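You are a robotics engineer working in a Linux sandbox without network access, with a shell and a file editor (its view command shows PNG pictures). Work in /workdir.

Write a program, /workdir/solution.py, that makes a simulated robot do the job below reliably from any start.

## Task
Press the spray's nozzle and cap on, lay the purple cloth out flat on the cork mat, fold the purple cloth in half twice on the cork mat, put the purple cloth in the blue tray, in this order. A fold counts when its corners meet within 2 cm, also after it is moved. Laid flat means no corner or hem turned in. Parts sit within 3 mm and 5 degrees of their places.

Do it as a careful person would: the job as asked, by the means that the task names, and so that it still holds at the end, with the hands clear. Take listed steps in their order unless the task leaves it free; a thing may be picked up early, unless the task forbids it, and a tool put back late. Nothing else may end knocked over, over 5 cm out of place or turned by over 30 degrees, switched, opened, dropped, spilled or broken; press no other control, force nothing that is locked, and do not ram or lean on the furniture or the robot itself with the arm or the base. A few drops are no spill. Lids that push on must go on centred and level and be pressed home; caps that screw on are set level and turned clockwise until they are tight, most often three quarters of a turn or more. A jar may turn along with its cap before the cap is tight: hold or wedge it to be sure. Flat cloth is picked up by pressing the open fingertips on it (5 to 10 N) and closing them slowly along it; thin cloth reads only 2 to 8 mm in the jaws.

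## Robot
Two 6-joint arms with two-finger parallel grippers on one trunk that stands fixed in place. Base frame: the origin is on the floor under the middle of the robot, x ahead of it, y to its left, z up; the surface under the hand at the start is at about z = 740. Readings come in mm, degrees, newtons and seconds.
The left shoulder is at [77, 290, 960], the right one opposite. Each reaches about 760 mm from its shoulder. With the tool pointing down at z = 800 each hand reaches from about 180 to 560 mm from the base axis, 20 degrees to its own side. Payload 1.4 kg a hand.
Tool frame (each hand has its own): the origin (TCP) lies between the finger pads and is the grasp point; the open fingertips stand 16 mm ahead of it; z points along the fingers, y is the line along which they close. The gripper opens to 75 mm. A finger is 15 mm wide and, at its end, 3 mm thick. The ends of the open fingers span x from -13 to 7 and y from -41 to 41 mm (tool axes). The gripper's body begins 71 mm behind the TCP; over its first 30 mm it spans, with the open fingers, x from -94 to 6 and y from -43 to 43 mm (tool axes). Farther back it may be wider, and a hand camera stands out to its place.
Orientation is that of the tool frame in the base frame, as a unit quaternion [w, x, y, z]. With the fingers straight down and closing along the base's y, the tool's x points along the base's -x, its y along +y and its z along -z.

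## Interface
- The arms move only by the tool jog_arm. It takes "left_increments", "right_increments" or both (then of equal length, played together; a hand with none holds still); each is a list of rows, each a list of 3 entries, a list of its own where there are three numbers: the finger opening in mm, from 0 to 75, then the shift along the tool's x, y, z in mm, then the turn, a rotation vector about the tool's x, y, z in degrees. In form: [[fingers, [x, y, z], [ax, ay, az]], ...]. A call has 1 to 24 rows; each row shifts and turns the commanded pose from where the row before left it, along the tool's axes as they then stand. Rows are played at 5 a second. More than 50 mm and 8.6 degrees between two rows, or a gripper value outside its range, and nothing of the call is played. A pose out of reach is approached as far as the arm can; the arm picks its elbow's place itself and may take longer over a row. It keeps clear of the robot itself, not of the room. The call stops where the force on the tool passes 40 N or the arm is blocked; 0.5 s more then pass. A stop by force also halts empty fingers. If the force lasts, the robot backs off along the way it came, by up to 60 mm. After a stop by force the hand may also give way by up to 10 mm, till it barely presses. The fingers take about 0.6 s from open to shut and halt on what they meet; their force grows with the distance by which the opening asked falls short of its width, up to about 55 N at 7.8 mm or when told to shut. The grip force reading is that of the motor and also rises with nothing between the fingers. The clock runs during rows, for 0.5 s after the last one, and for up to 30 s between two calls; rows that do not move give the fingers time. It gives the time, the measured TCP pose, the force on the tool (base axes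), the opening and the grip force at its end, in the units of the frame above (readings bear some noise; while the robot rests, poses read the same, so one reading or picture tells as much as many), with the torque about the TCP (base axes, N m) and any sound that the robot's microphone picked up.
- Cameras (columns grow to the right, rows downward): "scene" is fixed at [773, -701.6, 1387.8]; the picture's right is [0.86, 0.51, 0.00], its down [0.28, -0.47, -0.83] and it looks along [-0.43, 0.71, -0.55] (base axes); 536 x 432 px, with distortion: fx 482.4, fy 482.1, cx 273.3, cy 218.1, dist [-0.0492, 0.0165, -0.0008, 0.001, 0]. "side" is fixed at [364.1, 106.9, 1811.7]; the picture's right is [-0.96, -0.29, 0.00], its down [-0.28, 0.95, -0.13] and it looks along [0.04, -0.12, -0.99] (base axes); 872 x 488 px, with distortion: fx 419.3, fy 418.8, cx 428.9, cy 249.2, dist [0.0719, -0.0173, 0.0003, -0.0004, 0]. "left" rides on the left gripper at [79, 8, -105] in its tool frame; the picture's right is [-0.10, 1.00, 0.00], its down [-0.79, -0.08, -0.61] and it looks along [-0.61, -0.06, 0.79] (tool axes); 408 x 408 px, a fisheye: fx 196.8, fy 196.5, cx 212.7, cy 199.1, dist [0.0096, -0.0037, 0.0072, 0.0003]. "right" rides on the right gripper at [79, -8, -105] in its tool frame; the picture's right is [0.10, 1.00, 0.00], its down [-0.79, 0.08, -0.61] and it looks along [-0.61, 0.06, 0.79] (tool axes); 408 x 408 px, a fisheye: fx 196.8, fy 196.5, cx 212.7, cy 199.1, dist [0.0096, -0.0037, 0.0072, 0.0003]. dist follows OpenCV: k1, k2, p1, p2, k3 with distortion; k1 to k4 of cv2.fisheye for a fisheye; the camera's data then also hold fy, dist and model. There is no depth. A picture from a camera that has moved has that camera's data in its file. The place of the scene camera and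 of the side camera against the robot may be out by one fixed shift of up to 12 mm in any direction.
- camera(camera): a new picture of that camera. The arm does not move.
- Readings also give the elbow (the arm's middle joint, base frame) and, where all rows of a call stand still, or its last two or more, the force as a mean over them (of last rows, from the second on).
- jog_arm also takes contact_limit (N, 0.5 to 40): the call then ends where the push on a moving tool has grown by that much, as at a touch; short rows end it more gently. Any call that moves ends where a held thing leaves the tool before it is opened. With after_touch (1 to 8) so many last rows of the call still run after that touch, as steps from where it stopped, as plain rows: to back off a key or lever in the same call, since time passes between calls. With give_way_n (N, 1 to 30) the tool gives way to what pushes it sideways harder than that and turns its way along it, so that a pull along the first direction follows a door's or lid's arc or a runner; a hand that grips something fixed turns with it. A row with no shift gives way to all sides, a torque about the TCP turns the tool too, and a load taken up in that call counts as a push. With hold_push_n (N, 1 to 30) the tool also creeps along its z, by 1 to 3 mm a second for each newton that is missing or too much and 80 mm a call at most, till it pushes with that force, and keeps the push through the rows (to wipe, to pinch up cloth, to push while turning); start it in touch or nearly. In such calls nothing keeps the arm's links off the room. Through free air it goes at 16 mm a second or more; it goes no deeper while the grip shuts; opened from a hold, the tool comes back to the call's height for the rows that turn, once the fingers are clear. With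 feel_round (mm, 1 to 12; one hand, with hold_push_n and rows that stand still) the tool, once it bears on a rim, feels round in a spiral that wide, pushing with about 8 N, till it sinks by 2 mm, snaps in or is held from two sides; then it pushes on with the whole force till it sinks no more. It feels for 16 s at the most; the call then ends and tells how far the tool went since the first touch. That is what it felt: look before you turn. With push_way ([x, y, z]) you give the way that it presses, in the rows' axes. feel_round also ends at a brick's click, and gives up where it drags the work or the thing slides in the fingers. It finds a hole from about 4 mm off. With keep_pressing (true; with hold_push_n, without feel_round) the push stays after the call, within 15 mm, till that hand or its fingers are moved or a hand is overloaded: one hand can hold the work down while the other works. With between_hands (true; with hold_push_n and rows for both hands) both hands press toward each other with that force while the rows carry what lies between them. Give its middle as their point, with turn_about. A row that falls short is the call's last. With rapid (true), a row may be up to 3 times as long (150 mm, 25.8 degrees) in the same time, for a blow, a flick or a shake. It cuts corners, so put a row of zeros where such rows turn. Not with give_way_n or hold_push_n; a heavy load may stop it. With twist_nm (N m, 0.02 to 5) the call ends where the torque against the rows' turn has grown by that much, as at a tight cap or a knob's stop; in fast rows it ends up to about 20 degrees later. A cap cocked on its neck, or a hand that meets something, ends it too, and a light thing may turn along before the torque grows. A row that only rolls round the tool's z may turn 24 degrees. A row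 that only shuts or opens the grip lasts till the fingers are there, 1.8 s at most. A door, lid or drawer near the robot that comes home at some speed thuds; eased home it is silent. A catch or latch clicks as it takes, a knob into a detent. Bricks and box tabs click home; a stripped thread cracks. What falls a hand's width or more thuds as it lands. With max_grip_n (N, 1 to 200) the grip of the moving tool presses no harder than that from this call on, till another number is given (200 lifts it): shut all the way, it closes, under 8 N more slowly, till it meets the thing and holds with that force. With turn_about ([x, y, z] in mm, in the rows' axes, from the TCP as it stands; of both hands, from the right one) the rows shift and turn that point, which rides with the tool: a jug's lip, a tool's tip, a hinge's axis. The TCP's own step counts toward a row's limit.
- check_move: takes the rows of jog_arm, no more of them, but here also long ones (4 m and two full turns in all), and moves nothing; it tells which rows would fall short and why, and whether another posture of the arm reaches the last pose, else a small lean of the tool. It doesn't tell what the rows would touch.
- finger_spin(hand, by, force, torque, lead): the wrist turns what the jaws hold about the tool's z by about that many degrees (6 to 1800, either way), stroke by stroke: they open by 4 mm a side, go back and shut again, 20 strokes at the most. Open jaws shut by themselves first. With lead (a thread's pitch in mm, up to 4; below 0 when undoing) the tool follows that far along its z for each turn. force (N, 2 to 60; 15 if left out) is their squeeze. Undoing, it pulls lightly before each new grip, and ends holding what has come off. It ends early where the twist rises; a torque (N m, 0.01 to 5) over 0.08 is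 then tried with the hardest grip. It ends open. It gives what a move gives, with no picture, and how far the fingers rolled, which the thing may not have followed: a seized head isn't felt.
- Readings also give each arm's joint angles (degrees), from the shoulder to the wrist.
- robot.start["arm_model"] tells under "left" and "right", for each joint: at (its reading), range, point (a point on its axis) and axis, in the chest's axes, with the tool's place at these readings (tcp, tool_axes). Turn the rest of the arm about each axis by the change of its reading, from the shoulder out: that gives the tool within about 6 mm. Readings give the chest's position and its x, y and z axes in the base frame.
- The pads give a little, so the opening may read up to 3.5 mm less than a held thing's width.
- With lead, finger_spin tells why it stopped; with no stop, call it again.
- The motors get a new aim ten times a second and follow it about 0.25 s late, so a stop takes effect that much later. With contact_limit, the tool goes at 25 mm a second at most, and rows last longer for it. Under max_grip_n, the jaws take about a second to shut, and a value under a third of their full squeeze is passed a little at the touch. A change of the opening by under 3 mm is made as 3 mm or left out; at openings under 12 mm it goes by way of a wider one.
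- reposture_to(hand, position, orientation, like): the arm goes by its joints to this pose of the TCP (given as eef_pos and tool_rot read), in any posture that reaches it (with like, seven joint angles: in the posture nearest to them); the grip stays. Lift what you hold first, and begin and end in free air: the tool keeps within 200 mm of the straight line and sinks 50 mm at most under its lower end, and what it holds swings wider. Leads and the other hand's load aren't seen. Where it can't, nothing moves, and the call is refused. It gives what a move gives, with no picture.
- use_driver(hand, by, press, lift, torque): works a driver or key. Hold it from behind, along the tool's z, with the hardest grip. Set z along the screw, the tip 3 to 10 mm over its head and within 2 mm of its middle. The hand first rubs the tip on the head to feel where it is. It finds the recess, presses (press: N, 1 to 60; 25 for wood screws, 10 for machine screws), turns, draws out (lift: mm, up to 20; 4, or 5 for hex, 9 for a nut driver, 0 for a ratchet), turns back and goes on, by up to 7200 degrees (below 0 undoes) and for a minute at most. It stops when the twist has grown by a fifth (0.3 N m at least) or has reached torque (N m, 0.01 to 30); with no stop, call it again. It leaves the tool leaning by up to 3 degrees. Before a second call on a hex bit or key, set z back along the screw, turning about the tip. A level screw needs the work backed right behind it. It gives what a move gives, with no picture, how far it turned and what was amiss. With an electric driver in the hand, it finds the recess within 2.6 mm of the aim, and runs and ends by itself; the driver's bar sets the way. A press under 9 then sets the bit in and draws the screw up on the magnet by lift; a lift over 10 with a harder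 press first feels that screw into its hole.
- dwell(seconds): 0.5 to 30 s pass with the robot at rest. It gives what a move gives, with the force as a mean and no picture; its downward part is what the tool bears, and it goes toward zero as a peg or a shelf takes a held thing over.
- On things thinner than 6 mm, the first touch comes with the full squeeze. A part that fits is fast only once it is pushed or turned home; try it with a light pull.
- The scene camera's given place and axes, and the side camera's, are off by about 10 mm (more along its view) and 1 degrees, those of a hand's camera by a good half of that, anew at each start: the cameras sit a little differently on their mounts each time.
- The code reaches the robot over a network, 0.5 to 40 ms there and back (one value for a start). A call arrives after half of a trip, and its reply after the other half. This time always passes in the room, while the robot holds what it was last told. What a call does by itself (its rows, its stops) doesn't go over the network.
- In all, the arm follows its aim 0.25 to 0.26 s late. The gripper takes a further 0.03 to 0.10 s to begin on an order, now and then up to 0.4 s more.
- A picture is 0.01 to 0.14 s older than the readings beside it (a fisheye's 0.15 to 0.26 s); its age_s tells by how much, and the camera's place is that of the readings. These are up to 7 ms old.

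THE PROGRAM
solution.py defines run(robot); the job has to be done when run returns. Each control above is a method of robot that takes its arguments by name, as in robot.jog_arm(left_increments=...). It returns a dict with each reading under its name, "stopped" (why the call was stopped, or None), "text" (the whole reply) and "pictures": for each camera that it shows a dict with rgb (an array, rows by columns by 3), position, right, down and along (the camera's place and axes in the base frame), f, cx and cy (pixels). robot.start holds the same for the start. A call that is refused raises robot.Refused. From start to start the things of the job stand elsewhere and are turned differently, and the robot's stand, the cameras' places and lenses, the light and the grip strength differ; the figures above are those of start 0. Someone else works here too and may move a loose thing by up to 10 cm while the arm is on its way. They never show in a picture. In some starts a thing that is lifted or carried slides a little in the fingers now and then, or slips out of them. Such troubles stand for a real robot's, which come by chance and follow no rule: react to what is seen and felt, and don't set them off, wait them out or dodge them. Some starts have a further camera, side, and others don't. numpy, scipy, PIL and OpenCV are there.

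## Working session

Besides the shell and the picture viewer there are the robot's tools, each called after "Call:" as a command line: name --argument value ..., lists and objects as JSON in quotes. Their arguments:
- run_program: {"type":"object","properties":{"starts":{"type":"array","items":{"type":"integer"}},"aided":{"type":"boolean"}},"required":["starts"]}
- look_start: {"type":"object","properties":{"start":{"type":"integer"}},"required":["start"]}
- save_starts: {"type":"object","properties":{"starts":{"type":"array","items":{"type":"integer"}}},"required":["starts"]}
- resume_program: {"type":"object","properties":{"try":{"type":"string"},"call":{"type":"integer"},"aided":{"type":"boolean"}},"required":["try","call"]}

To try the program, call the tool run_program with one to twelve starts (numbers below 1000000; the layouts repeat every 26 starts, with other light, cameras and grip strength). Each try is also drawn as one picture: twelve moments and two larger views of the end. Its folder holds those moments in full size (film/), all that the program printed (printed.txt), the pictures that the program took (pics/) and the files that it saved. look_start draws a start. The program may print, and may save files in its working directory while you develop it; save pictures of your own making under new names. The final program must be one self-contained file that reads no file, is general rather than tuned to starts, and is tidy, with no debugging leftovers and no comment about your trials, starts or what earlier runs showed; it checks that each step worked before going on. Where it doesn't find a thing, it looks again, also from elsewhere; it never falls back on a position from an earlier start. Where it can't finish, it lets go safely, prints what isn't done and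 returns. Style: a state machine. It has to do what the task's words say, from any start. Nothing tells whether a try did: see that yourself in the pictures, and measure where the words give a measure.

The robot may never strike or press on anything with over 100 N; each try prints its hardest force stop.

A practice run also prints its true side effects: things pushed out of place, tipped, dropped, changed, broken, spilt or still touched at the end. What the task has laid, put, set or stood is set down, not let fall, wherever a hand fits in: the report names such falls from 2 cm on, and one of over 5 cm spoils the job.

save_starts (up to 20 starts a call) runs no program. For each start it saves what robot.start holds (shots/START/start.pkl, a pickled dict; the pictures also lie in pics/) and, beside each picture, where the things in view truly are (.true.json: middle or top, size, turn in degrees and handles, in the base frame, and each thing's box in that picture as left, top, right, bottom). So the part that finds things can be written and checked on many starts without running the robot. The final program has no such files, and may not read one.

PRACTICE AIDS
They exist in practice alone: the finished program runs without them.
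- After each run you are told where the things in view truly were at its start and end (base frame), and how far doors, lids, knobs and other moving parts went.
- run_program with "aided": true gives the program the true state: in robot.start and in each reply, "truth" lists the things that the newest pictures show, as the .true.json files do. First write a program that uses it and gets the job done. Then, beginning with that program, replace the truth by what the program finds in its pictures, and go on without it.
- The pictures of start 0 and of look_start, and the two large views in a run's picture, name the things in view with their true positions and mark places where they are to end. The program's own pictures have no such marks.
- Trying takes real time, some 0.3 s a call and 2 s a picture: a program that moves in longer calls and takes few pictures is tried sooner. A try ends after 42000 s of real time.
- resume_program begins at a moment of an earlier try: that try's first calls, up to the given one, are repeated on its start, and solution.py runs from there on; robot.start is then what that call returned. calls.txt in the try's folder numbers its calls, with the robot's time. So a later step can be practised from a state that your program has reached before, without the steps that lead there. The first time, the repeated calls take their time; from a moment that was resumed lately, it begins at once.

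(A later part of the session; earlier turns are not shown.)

```bash
cd /workdir; wc -l src/*.py; cat tools/dev.sh
```

```text
   188 src/arm.py
    42 src/arm0.py
   223 src/calib.py
   280 src/cloth.py
   136 src/clothsee.py
    97 src/dev.py
    14 src/dev0.py
    87 src/exp_base.py
    27 src/exp_damage.py
    42 src/exp_fold.py
   104 src/exp_fold2.py
    21 src/exp_fold3.py
    41 src/exp_job.py
    57 src/exp_lift2.py
    47 src/exp_mount.py
    27 src/exp_prim.py
    43 src/exp_rake.py
    26 src/exp_rel.py
     7 src/exp_spray.py
   208 src/fold.py
   176 src/fold_crease.py
   176 src/fold_old.py
   302 src/job.py
   301 src/job_crease.py
   302 src/job_old.py
   138 src/kin.py
    26 src/main.py
   182 src/parts.py
   156 src/plan.py
   142 src/slay.py
   247 src/spray.py
    70 src/view.py
  3935 total
#!/bin/bash
# usage: dev.sh "python settings"   (dev build of the state machine)
cd /workdir; (cat src/kin.py src/view.py src/calib.py src/arm.py src/plan.py src/parts.py src/spray.py src/clothsee.py src/cloth.py src/fold.py src/job.py src/main.py src/dev.py src/exp_base.py src/exp_job.py src/exp_fold3.py $EXTRA; echo "STOP=();CHECK=()"; echo "$1") > solution.py; python3 -m py_compile solution.py
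```

```bash
cd /workdir; cat src/fold.py; cat src/job.py
```

```text
# ---------------------------------------------------------------- folding and stowing
# For a fold, both hands take one edge by its corners and lift it till the cloth hangs. They draw the free
# half onto the mat, turn back, and put the held corners on the free ones, which their cameras show.

class Rake:
    """A hold near an edge: one finger pins the cloth while the other rakes the edge toward it.

    The pin's place and the stroke are given along the way into the cloth and along the edge, from the edge's end."""

    def __init__(self, pin, stroke):
        self.pin, self.stroke = np.array(pin, float), np.array(stroke, float)

    def at(self, end, way, side):
        return end + self.pin @ [way, side], self.stroke @ [way, side]


def rake_postures(spots, strokes, like=None):
    """Postures with level jaws that close along strokes."""
    tilts = np.arange(-35.0, 56.0, 2.5)
    options = {arm: np.vstack([tool_axes(np.full_like(tilts, heading(stroke) + turn), tilts) for turn in (-90.0, 90.0)])
               for arm, stroke in strokes.items()}
    costs = {arm: angle_between(options[arm], like[arm]) if like else np.tile((tilts - 15.0) ** 2 / 40.0, 2)
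             + 0.2 * np.abs(wrap(heading(-options[arm][..., 0]) - outward(arm, spots[arm]))) for arm in strokes}
    postures, cost = best_postures(spots, options, costs, (0.0, 60.0))
    log('   postures', [yt(p) for p in postures.values()], round(cost))
    if cost > 1000.0:
        raise Failed("the cloth's corners are out of reach")
    return postures


def scrape(rig, pins, strokes, postures, openings, dip, push, lead=0.0):
    """Press the fingertips down and move one finger of each hand along a stroke, while the other stays on its pin.

    The moving finger is held a dip lower than the other, and the hand leads against its friction."""
    def pose(arm, opening, height, ahead=0.0):
        way = unit(strokes[arm])
        axes = from_rotvec(np.cross(way, UP) * np.degrees(dip / max(opening, 20.0))) @ postures[arm]
        return tip_pose(pins[arm] + way * (ahead - opening / 2.0) + UP * (height - abs(dip) / 2.0), axes)

    def command(arm, goal, force):
        give = arm.kin.deflection(arm.q, arm.LINK_GIVE + arm.MOTOR_GIVE) * -force
        (point, axes), (aim, aim_axes) = hovers[arm], arm.aimed
        return goal[0] + aim - point + give[:3], from_rotvec(give[3:]) @ aim_axes @ axes.T @ goal[1]

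    first, steps = openings[0], np.linspace(*openings, 9)[1:]
    hovers = {arm: pose(arm, first, PAR['hov']) for arm in pins}
    rig.play({arm: path(arm.aimed, hovers[arm], 15.0) + [None] for arm in pins}, dict.fromkeys(pins, [first]))
    for _ in range(2):
        settle(rig, hovers)
    down = [(first, 6.0, 0.0, 0.0), (first, 2.0, 0.0, 0.0), (first, 2.0, 0.0, push / 2.0)] + [(first, 2.0, 0.0, push)] * 3
    rows = down + [(opening, 2.0, lead * min(k + 1, 3) / 3.0, push) for k, opening in enumerate(steps)]
    rig.play({arm: [command(arm, pose(arm, *row[:3]), row[3]) for row in rows] + [None] * 2 for arm in pins},
             dict.fromkeys(pins, [row[0] for row in rows]), exact=True, max_grip_n=200.0)
    log('   scrape', [(arm.side[0], ints(rot(2, -heading(strokes[arm])) @ (tip_of(arm.pose) + unit(strokes[arm]) * arm.width / 2 - pins[arm])), arm.width, round(arm.force[2])) for arm in pins])


def corner_in(view, near, way, side):
    """The corner near a point from which the cloth's edges run along a way and to a side, and how far the cloth stays from it."""
    steps = np.arange(-70.0, 90.0)
    grid = at_height(near, MAT_Z + 2.0) + steps[:, None, None] * way + steps[None, :, None] * side
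    patches = blobs(ndimage.binary_opening(view.sample(purple(view.image), grid) > 0.5, iterations=2), 600)
    if not patches:
        raise Failed("the cloth's corner is not to be seen")
    cells = np.argwhere(patches[0])
    tip, edges = cells[cells.sum(1).argmin()], []
    for axis in (0, 1):
        lines = np.arange(tip[1 - axis] + 10, min(tip[1 - axis] + 45, len(steps)))
        edges.append(np.median(patches[0].argmax(axis)[lines]) if len(lines) else tip[axis])
    onward, aside = (tip + edges) / 2.0 + steps[0] - 0.5
    return at_height(near, MAT_Z) + onward * way + aside * side, norm(cells - edges).min()


class Edge:
    """An edge of the cloth between its ends for the left and the right hand, with the rakes that are to hold it."""

    def __init__(self, ends, rakes):
        self.ends, self.rakes = ends, rakes
        left, right = ends.values()
        self.way, self.length = np.cross(unit(left - right), UP), norm(left - right)
        self.sides = {arm: arm.kin.sign * unit(right - left) for arm in ends}
        self.pins, self.strokes = ({arm: rakes[arm].at(ends[arm], self.way, self.sides[arm])[k] for arm in ends} for k in (0, 1))
        self.opening = max(norm(stroke) for stroke in self.strokes.values())

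    @classmethod
    def facing(cls, rig, quad, way, rakes):
        """The edge of a quadrangle that faces most against a way."""
        side = (np.cross(quad.ways, UP) / quad.sides[:, None] @ way).argmin()
        return cls({rig.left: quad.corners[side], rig.right: quad.corners[(side + 1) % 4]}, dict(zip(rig.arms, rakes)))

    def seen_in(self, views):
        """The same edge with its ends where the hands' views show them."""
        found = {arm: corner_in(views[arm], end, self.way, self.sides[arm]) for arm, end in self.ends.items()}
        for arm in found: tag(views[arm], 'corner'); log('   corner', arm.side, ints(rot(2, -heading(self.way)) @ (found[arm][0] - self.ends[arm])), 'gap', round(found[arm][1]), nearest(found[arm][0], self.way))
        return Edge({arm: corner for arm, (corner, _) in found.items()}, self.rakes)


def take_edge(rig, seen, edge, layers):
    """Take an edge of some layers at both ends. Returns it as it was seen from close by."""
    tips = {arm: pin - edge.strokes[arm] / 2.0 for arm, pin in edge.pins.items()}
    postures = rake_postures(tips, edge.strokes)
    close = edge.seen_in(hover(rig, seen, tips, postures))
    pins = {arm: pin + close.ends[arm] - edge.ends[arm] for arm, pin in edge.pins.items()}
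    scrape(rig, pins, edge.strokes, postures, (edge.opening, SHUT), PAR['dip'] * layers, 8.0, PAR['lead'])
    held('taken', edge.way)
    check_grip(rig, rig.arms, edge.opening)
    return close


def fold_over(rig, edge, hem, way, layers):
    """Hang the cloth from a held edge, lay its free edge down at a place, and put the held corners on the free ones."""
    def stage(onward, height):
        return vec(*(hem + way * onward + UP * height), heading(way), width)

    span = Span(rig)
    first, width = span.first, span.first[4]
    span.go([first + vec(*(along(first[3]) * 40.0 + UP * 110.0), 0.0, 0.0), stage(-PAR['drag'], 305.0)], 30.0)
    if PAR['taut'][layers - 1]:
        width = span.stretch(width + 25.0)
    held('hang', way)
    span.go([stage(45.0 - PAR['drag'], 235.0), stage(94.0, 235.0), stage(PAR['turn'], 130.0)])
    held('turn', way)
    span.go([stage(110.0, 112.0), stage(80.0, 90.0)])
    free = Edge({arm: hem + arm.kin.sign * np.cross(UP, way) * edge.length / 2.0 for arm in rig.arms}, edge.rakes)
    free = free.seen_in({arm: arm.glimpse() for arm in rig.arms})
    middle, line = sum(free.pins.values()) / 2.0 - free.way * PAR['over'][layers - 1], free.pins[rig.left] - free.pins[rig.right]
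    line *= np.clip(norm(line) + PAR['wide'], width - 12.0, width + PAR['widest']) / norm(line)
    pins = {arm: middle + arm.kin.sign * line / 2.0 for arm in rig.arms}
    postures = rake_postures(pins, free.strokes, {arm: rot(2, heading(free.way)) @ span.axes[arm] for arm in pins})
    height = UP * (PAR['h'] + 2.0 * layers)
    carry(rig, {arm: [pin + free.way * 12.0 + UP * 48.0, pin + height] for arm, pin in pins.items()}, {arm: [postures[arm]] * 2 for arm in pins}, 14.0)
    settle(rig, {arm: tip_pose(pin + height, postures[arm]) for arm, pin in pins.items()})
    held('down', free.way)
    rig.play({arm: [(arm.aimed[0] - free.strokes[arm] * k / 12.0, arm.aimed[1]) for k in range(1, 7)] for arm in pins},
             dict.fromkeys(pins, np.linspace(SHUT, free.opening + 6.0, 7)[1:]))
    rise(rig, rig.arms, UP * 30.0)
    lying('released', free)
    if PAR['smooth']:
        pins = {arm: pin + unit(free.strokes[arm]) * 8.0 + UP * layers for arm, pin in pins.items()}
        rig.play({arm: path(arm.aimed, tip_pose(pin + UP * 38.0, postures[arm])) + [None] * 2 for arm, pin in pins.items()}, dict.fromkeys(pins, [4.0]))
        scrape(rig, pins, free.strokes, postures, (4.0, free.opening + 8.0), -PAR['smooth'], 6.0)
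        rise(rig, rig.arms, UP * 30.0)
        lying('smoothed', free)
    rise(rig, rig.arms, UP * 40.0)


def crease_postures(tips, way, tilt, further=()):
    """Postures for pinching at spots with the jaws closing exactly along a way."""
    postures, cost = pinch_postures({arm: (tip, way, *further) for arm, tip in tips.items()}, 3.0, tilt)
    if cost > 1000.0:
        raise Failed("the cloth's middle is out of reach")
    return {arm: rot(2, wrap(2.0 * (heading(way) - heading(axes[:, 1]))) / 2.0) @ axes for arm, axes in postures.items()}


def over_tray(rig, sights):
    """Views by the left hand's camera from places (x, y from the mat's middle) and yaws, one after the other."""
    for x, y, yaw in sights:
        pose = vec(min(rig.mat.centre[0], 500.0) + x, rig.mat.centre[1] + y, 1000.0), tool_axes(yaw, 35.0)
        glide(rig, {rig.left: pose, rig.right: home(rig.right)}, {rig.left: [OPEN]})
        yield rig.left.look()


def find_tray(rig):
    """Place the tray by the left hand's camera and the fixed ones, from as many places as it takes."""
    views = [view for view in map(rig.look, rig.fixed) if view.placed]
    for view in over_tray(rig, [(0.0, 260.0, 15.0), (-60.0, 300.0, 0.0), (20.0, 150.0, 40.0)]):
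        views.append(view)
        tray = Tray.find([view], rig.mat) or Tray.find(views, rig.mat)
        if tray is not None:
            return tray
    raise Failed("the tray is not to be seen")


def pinch_crease(rig, seen, arm, facing):
    """Take the twice folded cloth by its last crease, which faces about a way. Returns the way that it faces.

    One finger pins the cloth while the other rakes the crease toward it."""
    quad, inside, outside = Quad(seen), 24.0, 12.0
    side = (np.cross(quad.ways, UP) @ facing).argmax()
    way, middle = unit(np.cross(quad.ways[side], UP)), quad.corners[side] + quad.ways[side] / 2.0 + PAR['g3'] * unit(quad.ways[side])
    tips = {arm: seen.points[norm(seen.points - middle).argmin()] - way * (inside - outside) / 2.0}
    postures = {arm: tool_axes(heading(way) - 90.0, 25.0)}
    if strain(arm, *tip_pose(tips[arm], postures[arm])) > 1000.0:
        postures = crease_postures(tips, way, 25.0)
    hover(rig, seen, tips, postures)
    lower(rig, tips, postures, inside + outside, 22.0, 2)
    stroke(rig, {arm: -way * (inside + outside) / 2.0}, (inside + outside, SHUT), 8.0)
    check_grip(rig, [arm], inside + outside)
    rel('rake', [arm], way, postures[arm])
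    return way


def tow(rig, arm, way):
    """Draw the folded cloth, low and crease first, over the tray's near side rim, and lay it down inside."""
    lane, middle = rig.tray.axes[:, 1], rig.tray.centre - rig.tray.axes[:, 0] * 10.0
    start, rim = tip_of(arm.aimed), middle - lane * 90.0
    t = np.linspace(0.0, 1.0, 9)[1:, None]
    curve = (1 - t) ** 3 * start + 3 * t * (1 - t) ** 2 * (start + way * 15.0) + 3 * t ** 2 * (1 - t) * (rim - lane * 70.0) + t ** 3 * rim
    points = [at_height(point, MAT_Z + 58.0) for point in curve]
    points += [middle + lane * onward + UP * height for onward, height in ((-40.0, 58.0), (10.0, 50.0), (45.0, 30.0), (66.0, 14.0))]
    yaws = ndimage.gaussian_filter1d(heading(np.vstack([way, np.diff([start] + points, axis=0)])) - 90.0, 1.5, mode="nearest")[1:]
    wishes = [tool_axes(0.7 * yaw, np.clip((norm((point - arm.kin.base)[:2]) - 470.0) / 4.2, 25.0, 52.0)) for point, yaw in zip(points, yaws)]
    for part in (slice(0, 4), slice(4, 8), slice(8, 12)):
        carry(rig, {arm: points[part]}, {arm: wishes[part]}, 14.0)
        rel('tow', [arm], lane, wishes[part][-1])
    arm.play([None] * 3, [8.0, 16.0, 24.0])
    rise(rig, [arm], UP * 60.0)


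# ---------------------------------------------------------------- the job

class Job:
    """The state machine. Each state does one step, checks it and returns the next state."""

    # Places over the mat's middle (x, y outward, z) and postures (yaw, tilt, lean) from which a hand sees the mat.
    SIGHTS = [(-80, 250, 250, -20, 0, 0), (-20, 150, 200, -60, 15, 0), (40, 130, 185, 20, 25, 10), (-60, 110, 130, -90, -15, 10),
              (-60, 120, 230, 40, -10, -15), (60, 200, 220, -30, 35, 0), (-110, 170, 185, -30, 10, -20)]
    # Places (x, y from the mat's middle) and postures (yaw, tilt) from which the right hand sees the spray's parts.
    LOOKOUTS = [(-150, -230, -15, 0), (-40, -330, 35, 20), (0, -150, -45, 20), (60, -200, -10, 35), (-100, -100, 0, 10),
                (-100, -380, 60, -5), (-140, -140, -70, -15)]
    # The way along which the second fold is laid.
    LANE = along(105.0)

    def __init__(self, robot):
        self.rig = Rig(robot)
        self.left, self.right = self.rig.arms
        self.loose = [Nozzle, Cap]
        self.bottle = self.part = self.seen = None
        self.held_last, self.areas = [], []
        self.visits, self.recheck = {}, self.locate_tray

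    def count(self, name, most):
        """Count one more go at something, and give up if there have been too many."""
        self.visits[name] = self.visits.get(name, 0) + 1
        if self.visits[name] > most:
            raise GiveUp(f"{name} did not work in {most} goes")
        return self.visits[name]

    def calibrate(self):
        """Find the mat, and fit both arms' models and the fixed cameras to it."""
        rig = self.rig
        self.count("finding the mat", 3)
        rig.mat = Mat.find([View(rig.picture(name)) for name in rig.fixed])
        if rig.mat is None:
            raise Failed("the mat is not to be seen")
        middle = vec(np.clip(rig.mat.centre[0], 420.0, 470.0), *rig.mat.centre[1:])
        glide(rig, {arm: home(arm) for arm in rig.arms}, {arm: [OPEN] for arm in rig.arms})
        for arm in rig.arms:
            side = arm.kin.sign
            for x, y, z, yaw, tilt, lean in self.SIGHTS:
                pose = middle + vec(x, side * y, z), tool_axes(side * yaw, tilt, side * lean)
                if arm.margin(*pose) > 2.0:
                    glide(rig, {arm: pose})
                    arm.look()
            glide(rig, {arm: home(arm)})
            if len(arm.model.poses) < 4:
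                raise Failed(f"the {arm.side} hand's camera does not show the mat")
        return self.find_parts

    def find_parts(self):
        """Look over the bench for the bottle and the loose parts."""
        rig, arm, kind = self.rig, self.right, self.loose[0]
        go = self.count(f"putting the {kind.name} on", 9)
        views = [rig.look("scene")]
        views = views if rig.fixed["scene"] is not None else []
        wanted = [Bottle] + [kind for kind in self.loose[::-1] if not isinstance(arm.held, kind)]
        rig.posts = {}
        for x, y, yaw, tilt in self.LOOKOUTS:
            pose = vec(max(min(rig.mat.centre[0], 500.0) + x, 290.0), rig.mat.centre[1] + y, 985.0), tool_axes(yaw, tilt)
            if strain(arm, *pose) < 1000.0:
                glide(rig, {arm: pose}, None if arm.held else {arm: [OPEN]})
                views.append(arm.look())
            if len(views) > 3:
                found = {}
                for each in wanted:
                    found[each] = each.find(views, rig.mat, [part for part in found.values() if part])
                if all(found.values()):
                    break
        st('found', 'bottle', 'nozzle', 'cap')
        rig.posts = {part.name: part.post for part in found.values() if part}
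        if found[Bottle] is None:
            raise Failed("the bottle is not to be seen standing on the bench")
        self.bottle, self.part = found[Bottle], found.get(kind)
        self.bottle.orient(views)
        return self.push_part if arm.held else self.inspect_part if self.part else self.check_part

    def inspect_part(self):
        """See from close by how the part rests."""
        arm, part, views = self.right, self.part, []
        out = outward(arm, part.centre)
        for turn in (-35.0, 35.0, None, 90.0, -90.0):
            turn = wrap(2.0 * (heading(self.part.axis) - out)) / 2.0 if turn is None else turn
            views.append(peek(arm, part.centre, out + turn))
            if len(views) > 1:
                self.part = type(part).rested(views, self.rig.mat, part.centre, (3.5, 1.5, 0.5, 0.2))
                log('   inspect', self.part.centre, self.part.axis, [round(self.part.agreement(view), 2) for view in views])
                st('seen', part.name)
                if max(self.part.agreement(view) for view in views[-2:]) < 0.6:
                    raise Failed(f"the {part.name} is not where it was seen")
                if self.part.orient(views):
                    self.rig.posts[part.name] = self.part.post
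                    return self.take_part if self.part.axis[2] < -0.7 else self.turn_part
        raise Failed(f"the {part.name}'s open end is not to be seen")

    def turn_part(self):
        self.count(f"standing the {self.part.name} up", 8)
        self.part = turn_over(self.right, self.part)
        return self.inspect_part

    def take_part(self):
        """Pick the standing part up with a tilt of the hand that also suits the push."""
        arm, part = self.right, self.part
        picks = grasp_poses(arm, part, FINE)[1] + 0.1 * np.abs(wrap(FINE_YAWS - outward(arm, part.centre)))
        puts = pressing_costs(arm, self.bottle, part.seat + part.hold, FINE)
        costs = picks + puts.reshape(-1, 72).min(1).repeat(72) + np.abs(FINE_TILTS - 10.0)
        log('   take', yt(FINE[costs.argmin()]), costs.min(), picks[costs.argmin()])
        awkward = costs.min() > puts.min() + 100.0 or FINE_TILTS[costs.argmin()] > max(FINE_TILTS[puts.argmin()], 10.0) + 6.0
        if awkward and norm(part.centre - free_spot(self.rig, part)) > 80.0:
            self.count(f"fetching the {part.name}", 4)
            grasp(arm, part, FINE[(picks + np.abs(FINE_TILTS - 10.0)).argmin()])
            self.part = type(part)(put_aside(arm) + UP * part.height)
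            return self.inspect_part
        grasp(arm, part, FINE[costs.argmin()])
        return self.push_part

    def push_part(self):
        if not push_on(self.right, self.bottle):
            put_aside(self.right)
            raise Failed("the part did not go on the bottle")
        let_go(self.right)
        return self.check_part

    def check_part(self):
        """Measure how high the part sits on the bottle."""
        arm, bottle, kind = self.right, self.bottle, self.loose[0]
        views = [peek(arm, bottle.foot + UP * 80.0, outward(arm, bottle.centre) + turn) for turn in (55.0, -55.0)]
        bottle.fit(views, (3.0, 1.0, 0.3, 0.1))
        self.rig.posts["bottle"] = bottle.post
        seat = bottle.foot + UP * (kind.seat + kind.length / 2)
        part = kind(seat + UP * 8.0, -UP).fit(views, (3.5, 1.0, 0.3, 0.1), [UP])
        proud = part.centre[2] - seat[2]
        log('RESULT', kind.name, part.centre - seat, [round(each.agreement(view), 2) for view in views for each in (part, bottle)])
        st('end', kind.name, 'bottle')
        if max(part.agreement(view) for view in views) < 0.45:
            raise Failed(f"the {kind.name} is not on the bottle")
        if proud > 1.8 and self.count(f"pressing the {kind.name} home", 99) <= 3:
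            press_home(arm, bottle, kind)
            return self.check_part
        if proud > 3.0:
            raise GiveUp(f"the {kind.name} sits {proud:.0f} mm too high")
        self.loose.pop(0)
        return self.find_parts if self.loose else self.locate_tray

    def locate_tray(self):
        self.count("finding the tray", 4)
        self.rig.tray = find_tray(self.rig)
        return self.look_at_cloth

    def on_mat(self, points):
        return (np.abs(self.rig.mat.local(points)) < MAT_HALF + 2.0).all()

    def look_at_cloth(self):
        """Tell from the cloth's outline whether it lies flat on the mat, or else how to open it further."""
        self.count("laying the cloth flat", 70)
        self.recheck = self.look_at_cloth
        seen = self.seen = survey(self.rig)
        quad = Quad(seen)
        show(seen, quad, 'look')
        leeway = min(sum(area > 0.9 for area in self.areas), 3)
        straight = quad.sides.min() > SIDE - 18.0 - leeway and max(quad.gaps.max(), quad.wobble) < 13.0 + leeway
        if straight and seen.area > 0.935 - 0.005 * leeway and self.on_mat(quad.corners):
            self.held_last, self.areas = [], []
            return self.fold_first
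        self.areas.append(seen.area)
        stuck = len(self.areas) > 4 and max(self.areas[-4:]) < min(max(self.areas[:-4]) + 0.03, 0.88)
        away = np.abs(self.rig.mat.local(seen.centre)).max() > 170.0
        return self.fetch_cloth if stuck or away else self.spread_cloth

    def fetch_cloth(self):
        """Bring the cloth to the mat with one hand, which also shakes its folds out."""
        self.held_last, self.areas = [], []
        fetch(self.rig, self.seen, sorted(self.seen.corners, key=lambda corner: norm(corner.point - self.rig.mat.centre) + corner.angle))
        return self.look_at_cloth

    def spread_cloth(self):
        """Spread the cloth from two corners. While it stays doubled, pinch farther in, which takes the upper layer alone."""
        doubled = len(self.areas) > 1 and self.areas[-1] < min(self.areas[-2] + 0.05, 0.72)
        draw('spread', self.seen.area > 0.72)
        return self.spread_from(self.seen.corners, 46.0 if doubled else PAR['depth'])

    def spread_from(self, corners, depth):
        grips = choose_grips(self.rig, self.seen, corners, self.held_last, depth)
        if grips is None:
            return self.fetch_cloth
        unlike, tips, postures = grips
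        mark(tips, unlike)
        self.held_last = spread(self.rig, self.seen, tips, postures, PAR['open'])
        return self.look_at_cloth

    def fold_first(self):
        """Fold the near edge onto the far one, along a lane that leaves the strip where both hands fit at its near end."""
        rig, way = self.rig, along(PAR['lane1'])
        self.count("folding the cloth", 14)
        before()
        draw('fold1')
        edge = take_edge(rig, self.seen, Edge.facing(rig, Quad(self.seen), along(0.0), [Rake(*g) for g in PAR['g1']]), 1)
        middle = rig.mat.centre + np.clip(vec(460.0, -70.0, MAT_Z) - rig.mat.centre, [-8.0, 10.0, 0.0], [8.0, 10.0, 0.0])
        fold_over(rig, edge, middle - way * SIDE / 4.0, way, 1)
        return self.check_first

    def check_first(self):
        """Where one half juts out beyond the other, the outline is wider or longer than half the cloth."""
        self.recheck = self.check_first
        self.seen = survey(self.rig)
        quad = Quad(self.seen)
        show(self.seen, quad, 'fold1')
        short, long = np.sort(quad.sides).reshape(2, 2)
        if not (self.on_mat(quad.corners) and 135.0 < short[0] and short[1] < PAR['short'] and SIDE - 14.0 < long[0] and long[1] < SIDE + PAR['long']):
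            return self.start_over("the first fold's corners do not meet", self.open_strip)
        return self.fold_second

    def open_strip(self):
        """Spread the once folded cloth from the corners of its upper half."""
        draw('spread', False)
        return self.spread_from([corner for corner in self.seen.corners if corner.point[0] > self.seen.centre[0]], 36.0)

    def open_square(self):
        """Shake the twice folded cloth out from the loose corner of its top layer."""
        loose = along(heading(self.LANE) - 135.0)
        fetch(self.rig, self.seen, sorted(self.seen.corners, key=lambda corner: -corner.point @ loose)[:2], 38.0)
        return self.look_at_cloth

    def fold_second(self):
        """Fold the strip's near end onto its far one."""
        rig, way = self.rig, along(PAR['lane2'])
        draw('fold2')
        edge = take_edge(rig, self.seen, Edge.facing(rig, Quad(self.seen), along(PAR['lane1'] - 90.0), [Rake(*g) for g in PAR['g2']]), 2)
        middle = vec(max(rig.mat.centre[0] - 60.0, PAR['mid2']), rig.mat.centre[1] + PAR['y2'], MAT_Z)
        fold_over(rig, edge, middle - way * SIDE / 4.0, way, 2)
        return self.check_second

    def neat(self, quad):
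        """Whether an outline is that of four layers with their corners together."""
        return 128.0 < quad.sides.min() and quad.sides.max() < PAR['quarter']

    def check_second(self):
        self.recheck = self.check_second
        self.seen = survey(self.rig)
        quad = Quad(self.seen)
        show(self.seen, quad, 'fold2')
        if not (self.on_mat(quad.corners) and self.neat(quad)):
            return self.start_over("the second fold's corners do not meet", self.open_square)
        return self.stow_cloth

    def stow_cloth(self):
        rig = self.rig
        self.count("putting the cloth in the tray", 10)
        rig.tray = find_tray(rig)
        tow(rig, self.left, pinch_crease(rig, self.seen, self.left, self.LANE))
        return self.check_tray

    def check_tray(self):
        """See that the cloth lies inside the tray and is still folded."""
        rig = self.rig
        self.recheck = self.check_tray
        views = list(over_tray(rig, [(30.0, 230.0, 25.0), (20.0, 370.0, -10.0)]))
        seen = outline_in(views, self.seen.plan, Tray.FLOOR + 3.0)
        if seen is None:
            return self.start_over("the cloth is not in the tray", self.look_at_cloth)
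        self.seen = seen
        quad = Quad(seen)
        show(seen, quad, 'tray')
        if np.abs(rig.tray.local(seen.points)).max() > Tray.HALF + 4.0 or not self.neat(quad):
            return self.start_over("the cloth does not lie folded in the tray", self.open_square)
        return self.finish

    def start_over(self, reason, state):
        print(f"{reason}: laying it out again")
        self.held_last, self.areas, self.recheck = [], [], self.look_at_cloth
        return state

    def finish(self):
        glide(self.rig, {arm: home(arm) for arm in self.rig.arms})
        print("The nozzle and the cap are on, and the cloth lies in the tray, folded twice.")

    def recover(self):
        """Get the hands clear after a step that did not work, and start again from what is to be seen."""
        rig = self.rig
        if rig.mat is None:
            return self.calibrate
        if not self.loose:
            self.put_cloth_down()
        for arm in rig.arms:
            if arm.held is None and arm.width < 30.0:
                arm.fingers(arm.width + 20.0, 3)
            if arm.point[2] < 940.0:
                arm.move(at_height(arm.point, min(arm.point[2] + 100.0, 950.0)), arm.axes, step=15.0)
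        return self.find_parts if self.loose else self.recheck

    def put_cloth_down(self):
        """Lay down a cloth that is still held."""
        arms = holding(self.rig)
        if len(arms) == 2:
            self.rig.play({arm: path(arm.aimed, tip_pose(at_height(tip_of(arm.aimed), MAT_Z + 25.0), arm.aimed[1]), 20.0) for arm in arms})
            release(self.rig, arms)
        elif arms:
            other = self.left if arms[0] is self.right else self.right
            glide(self.rig, {other: home(other)}, {other: [OPEN]})
            drape(self.rig, arms[0])
```

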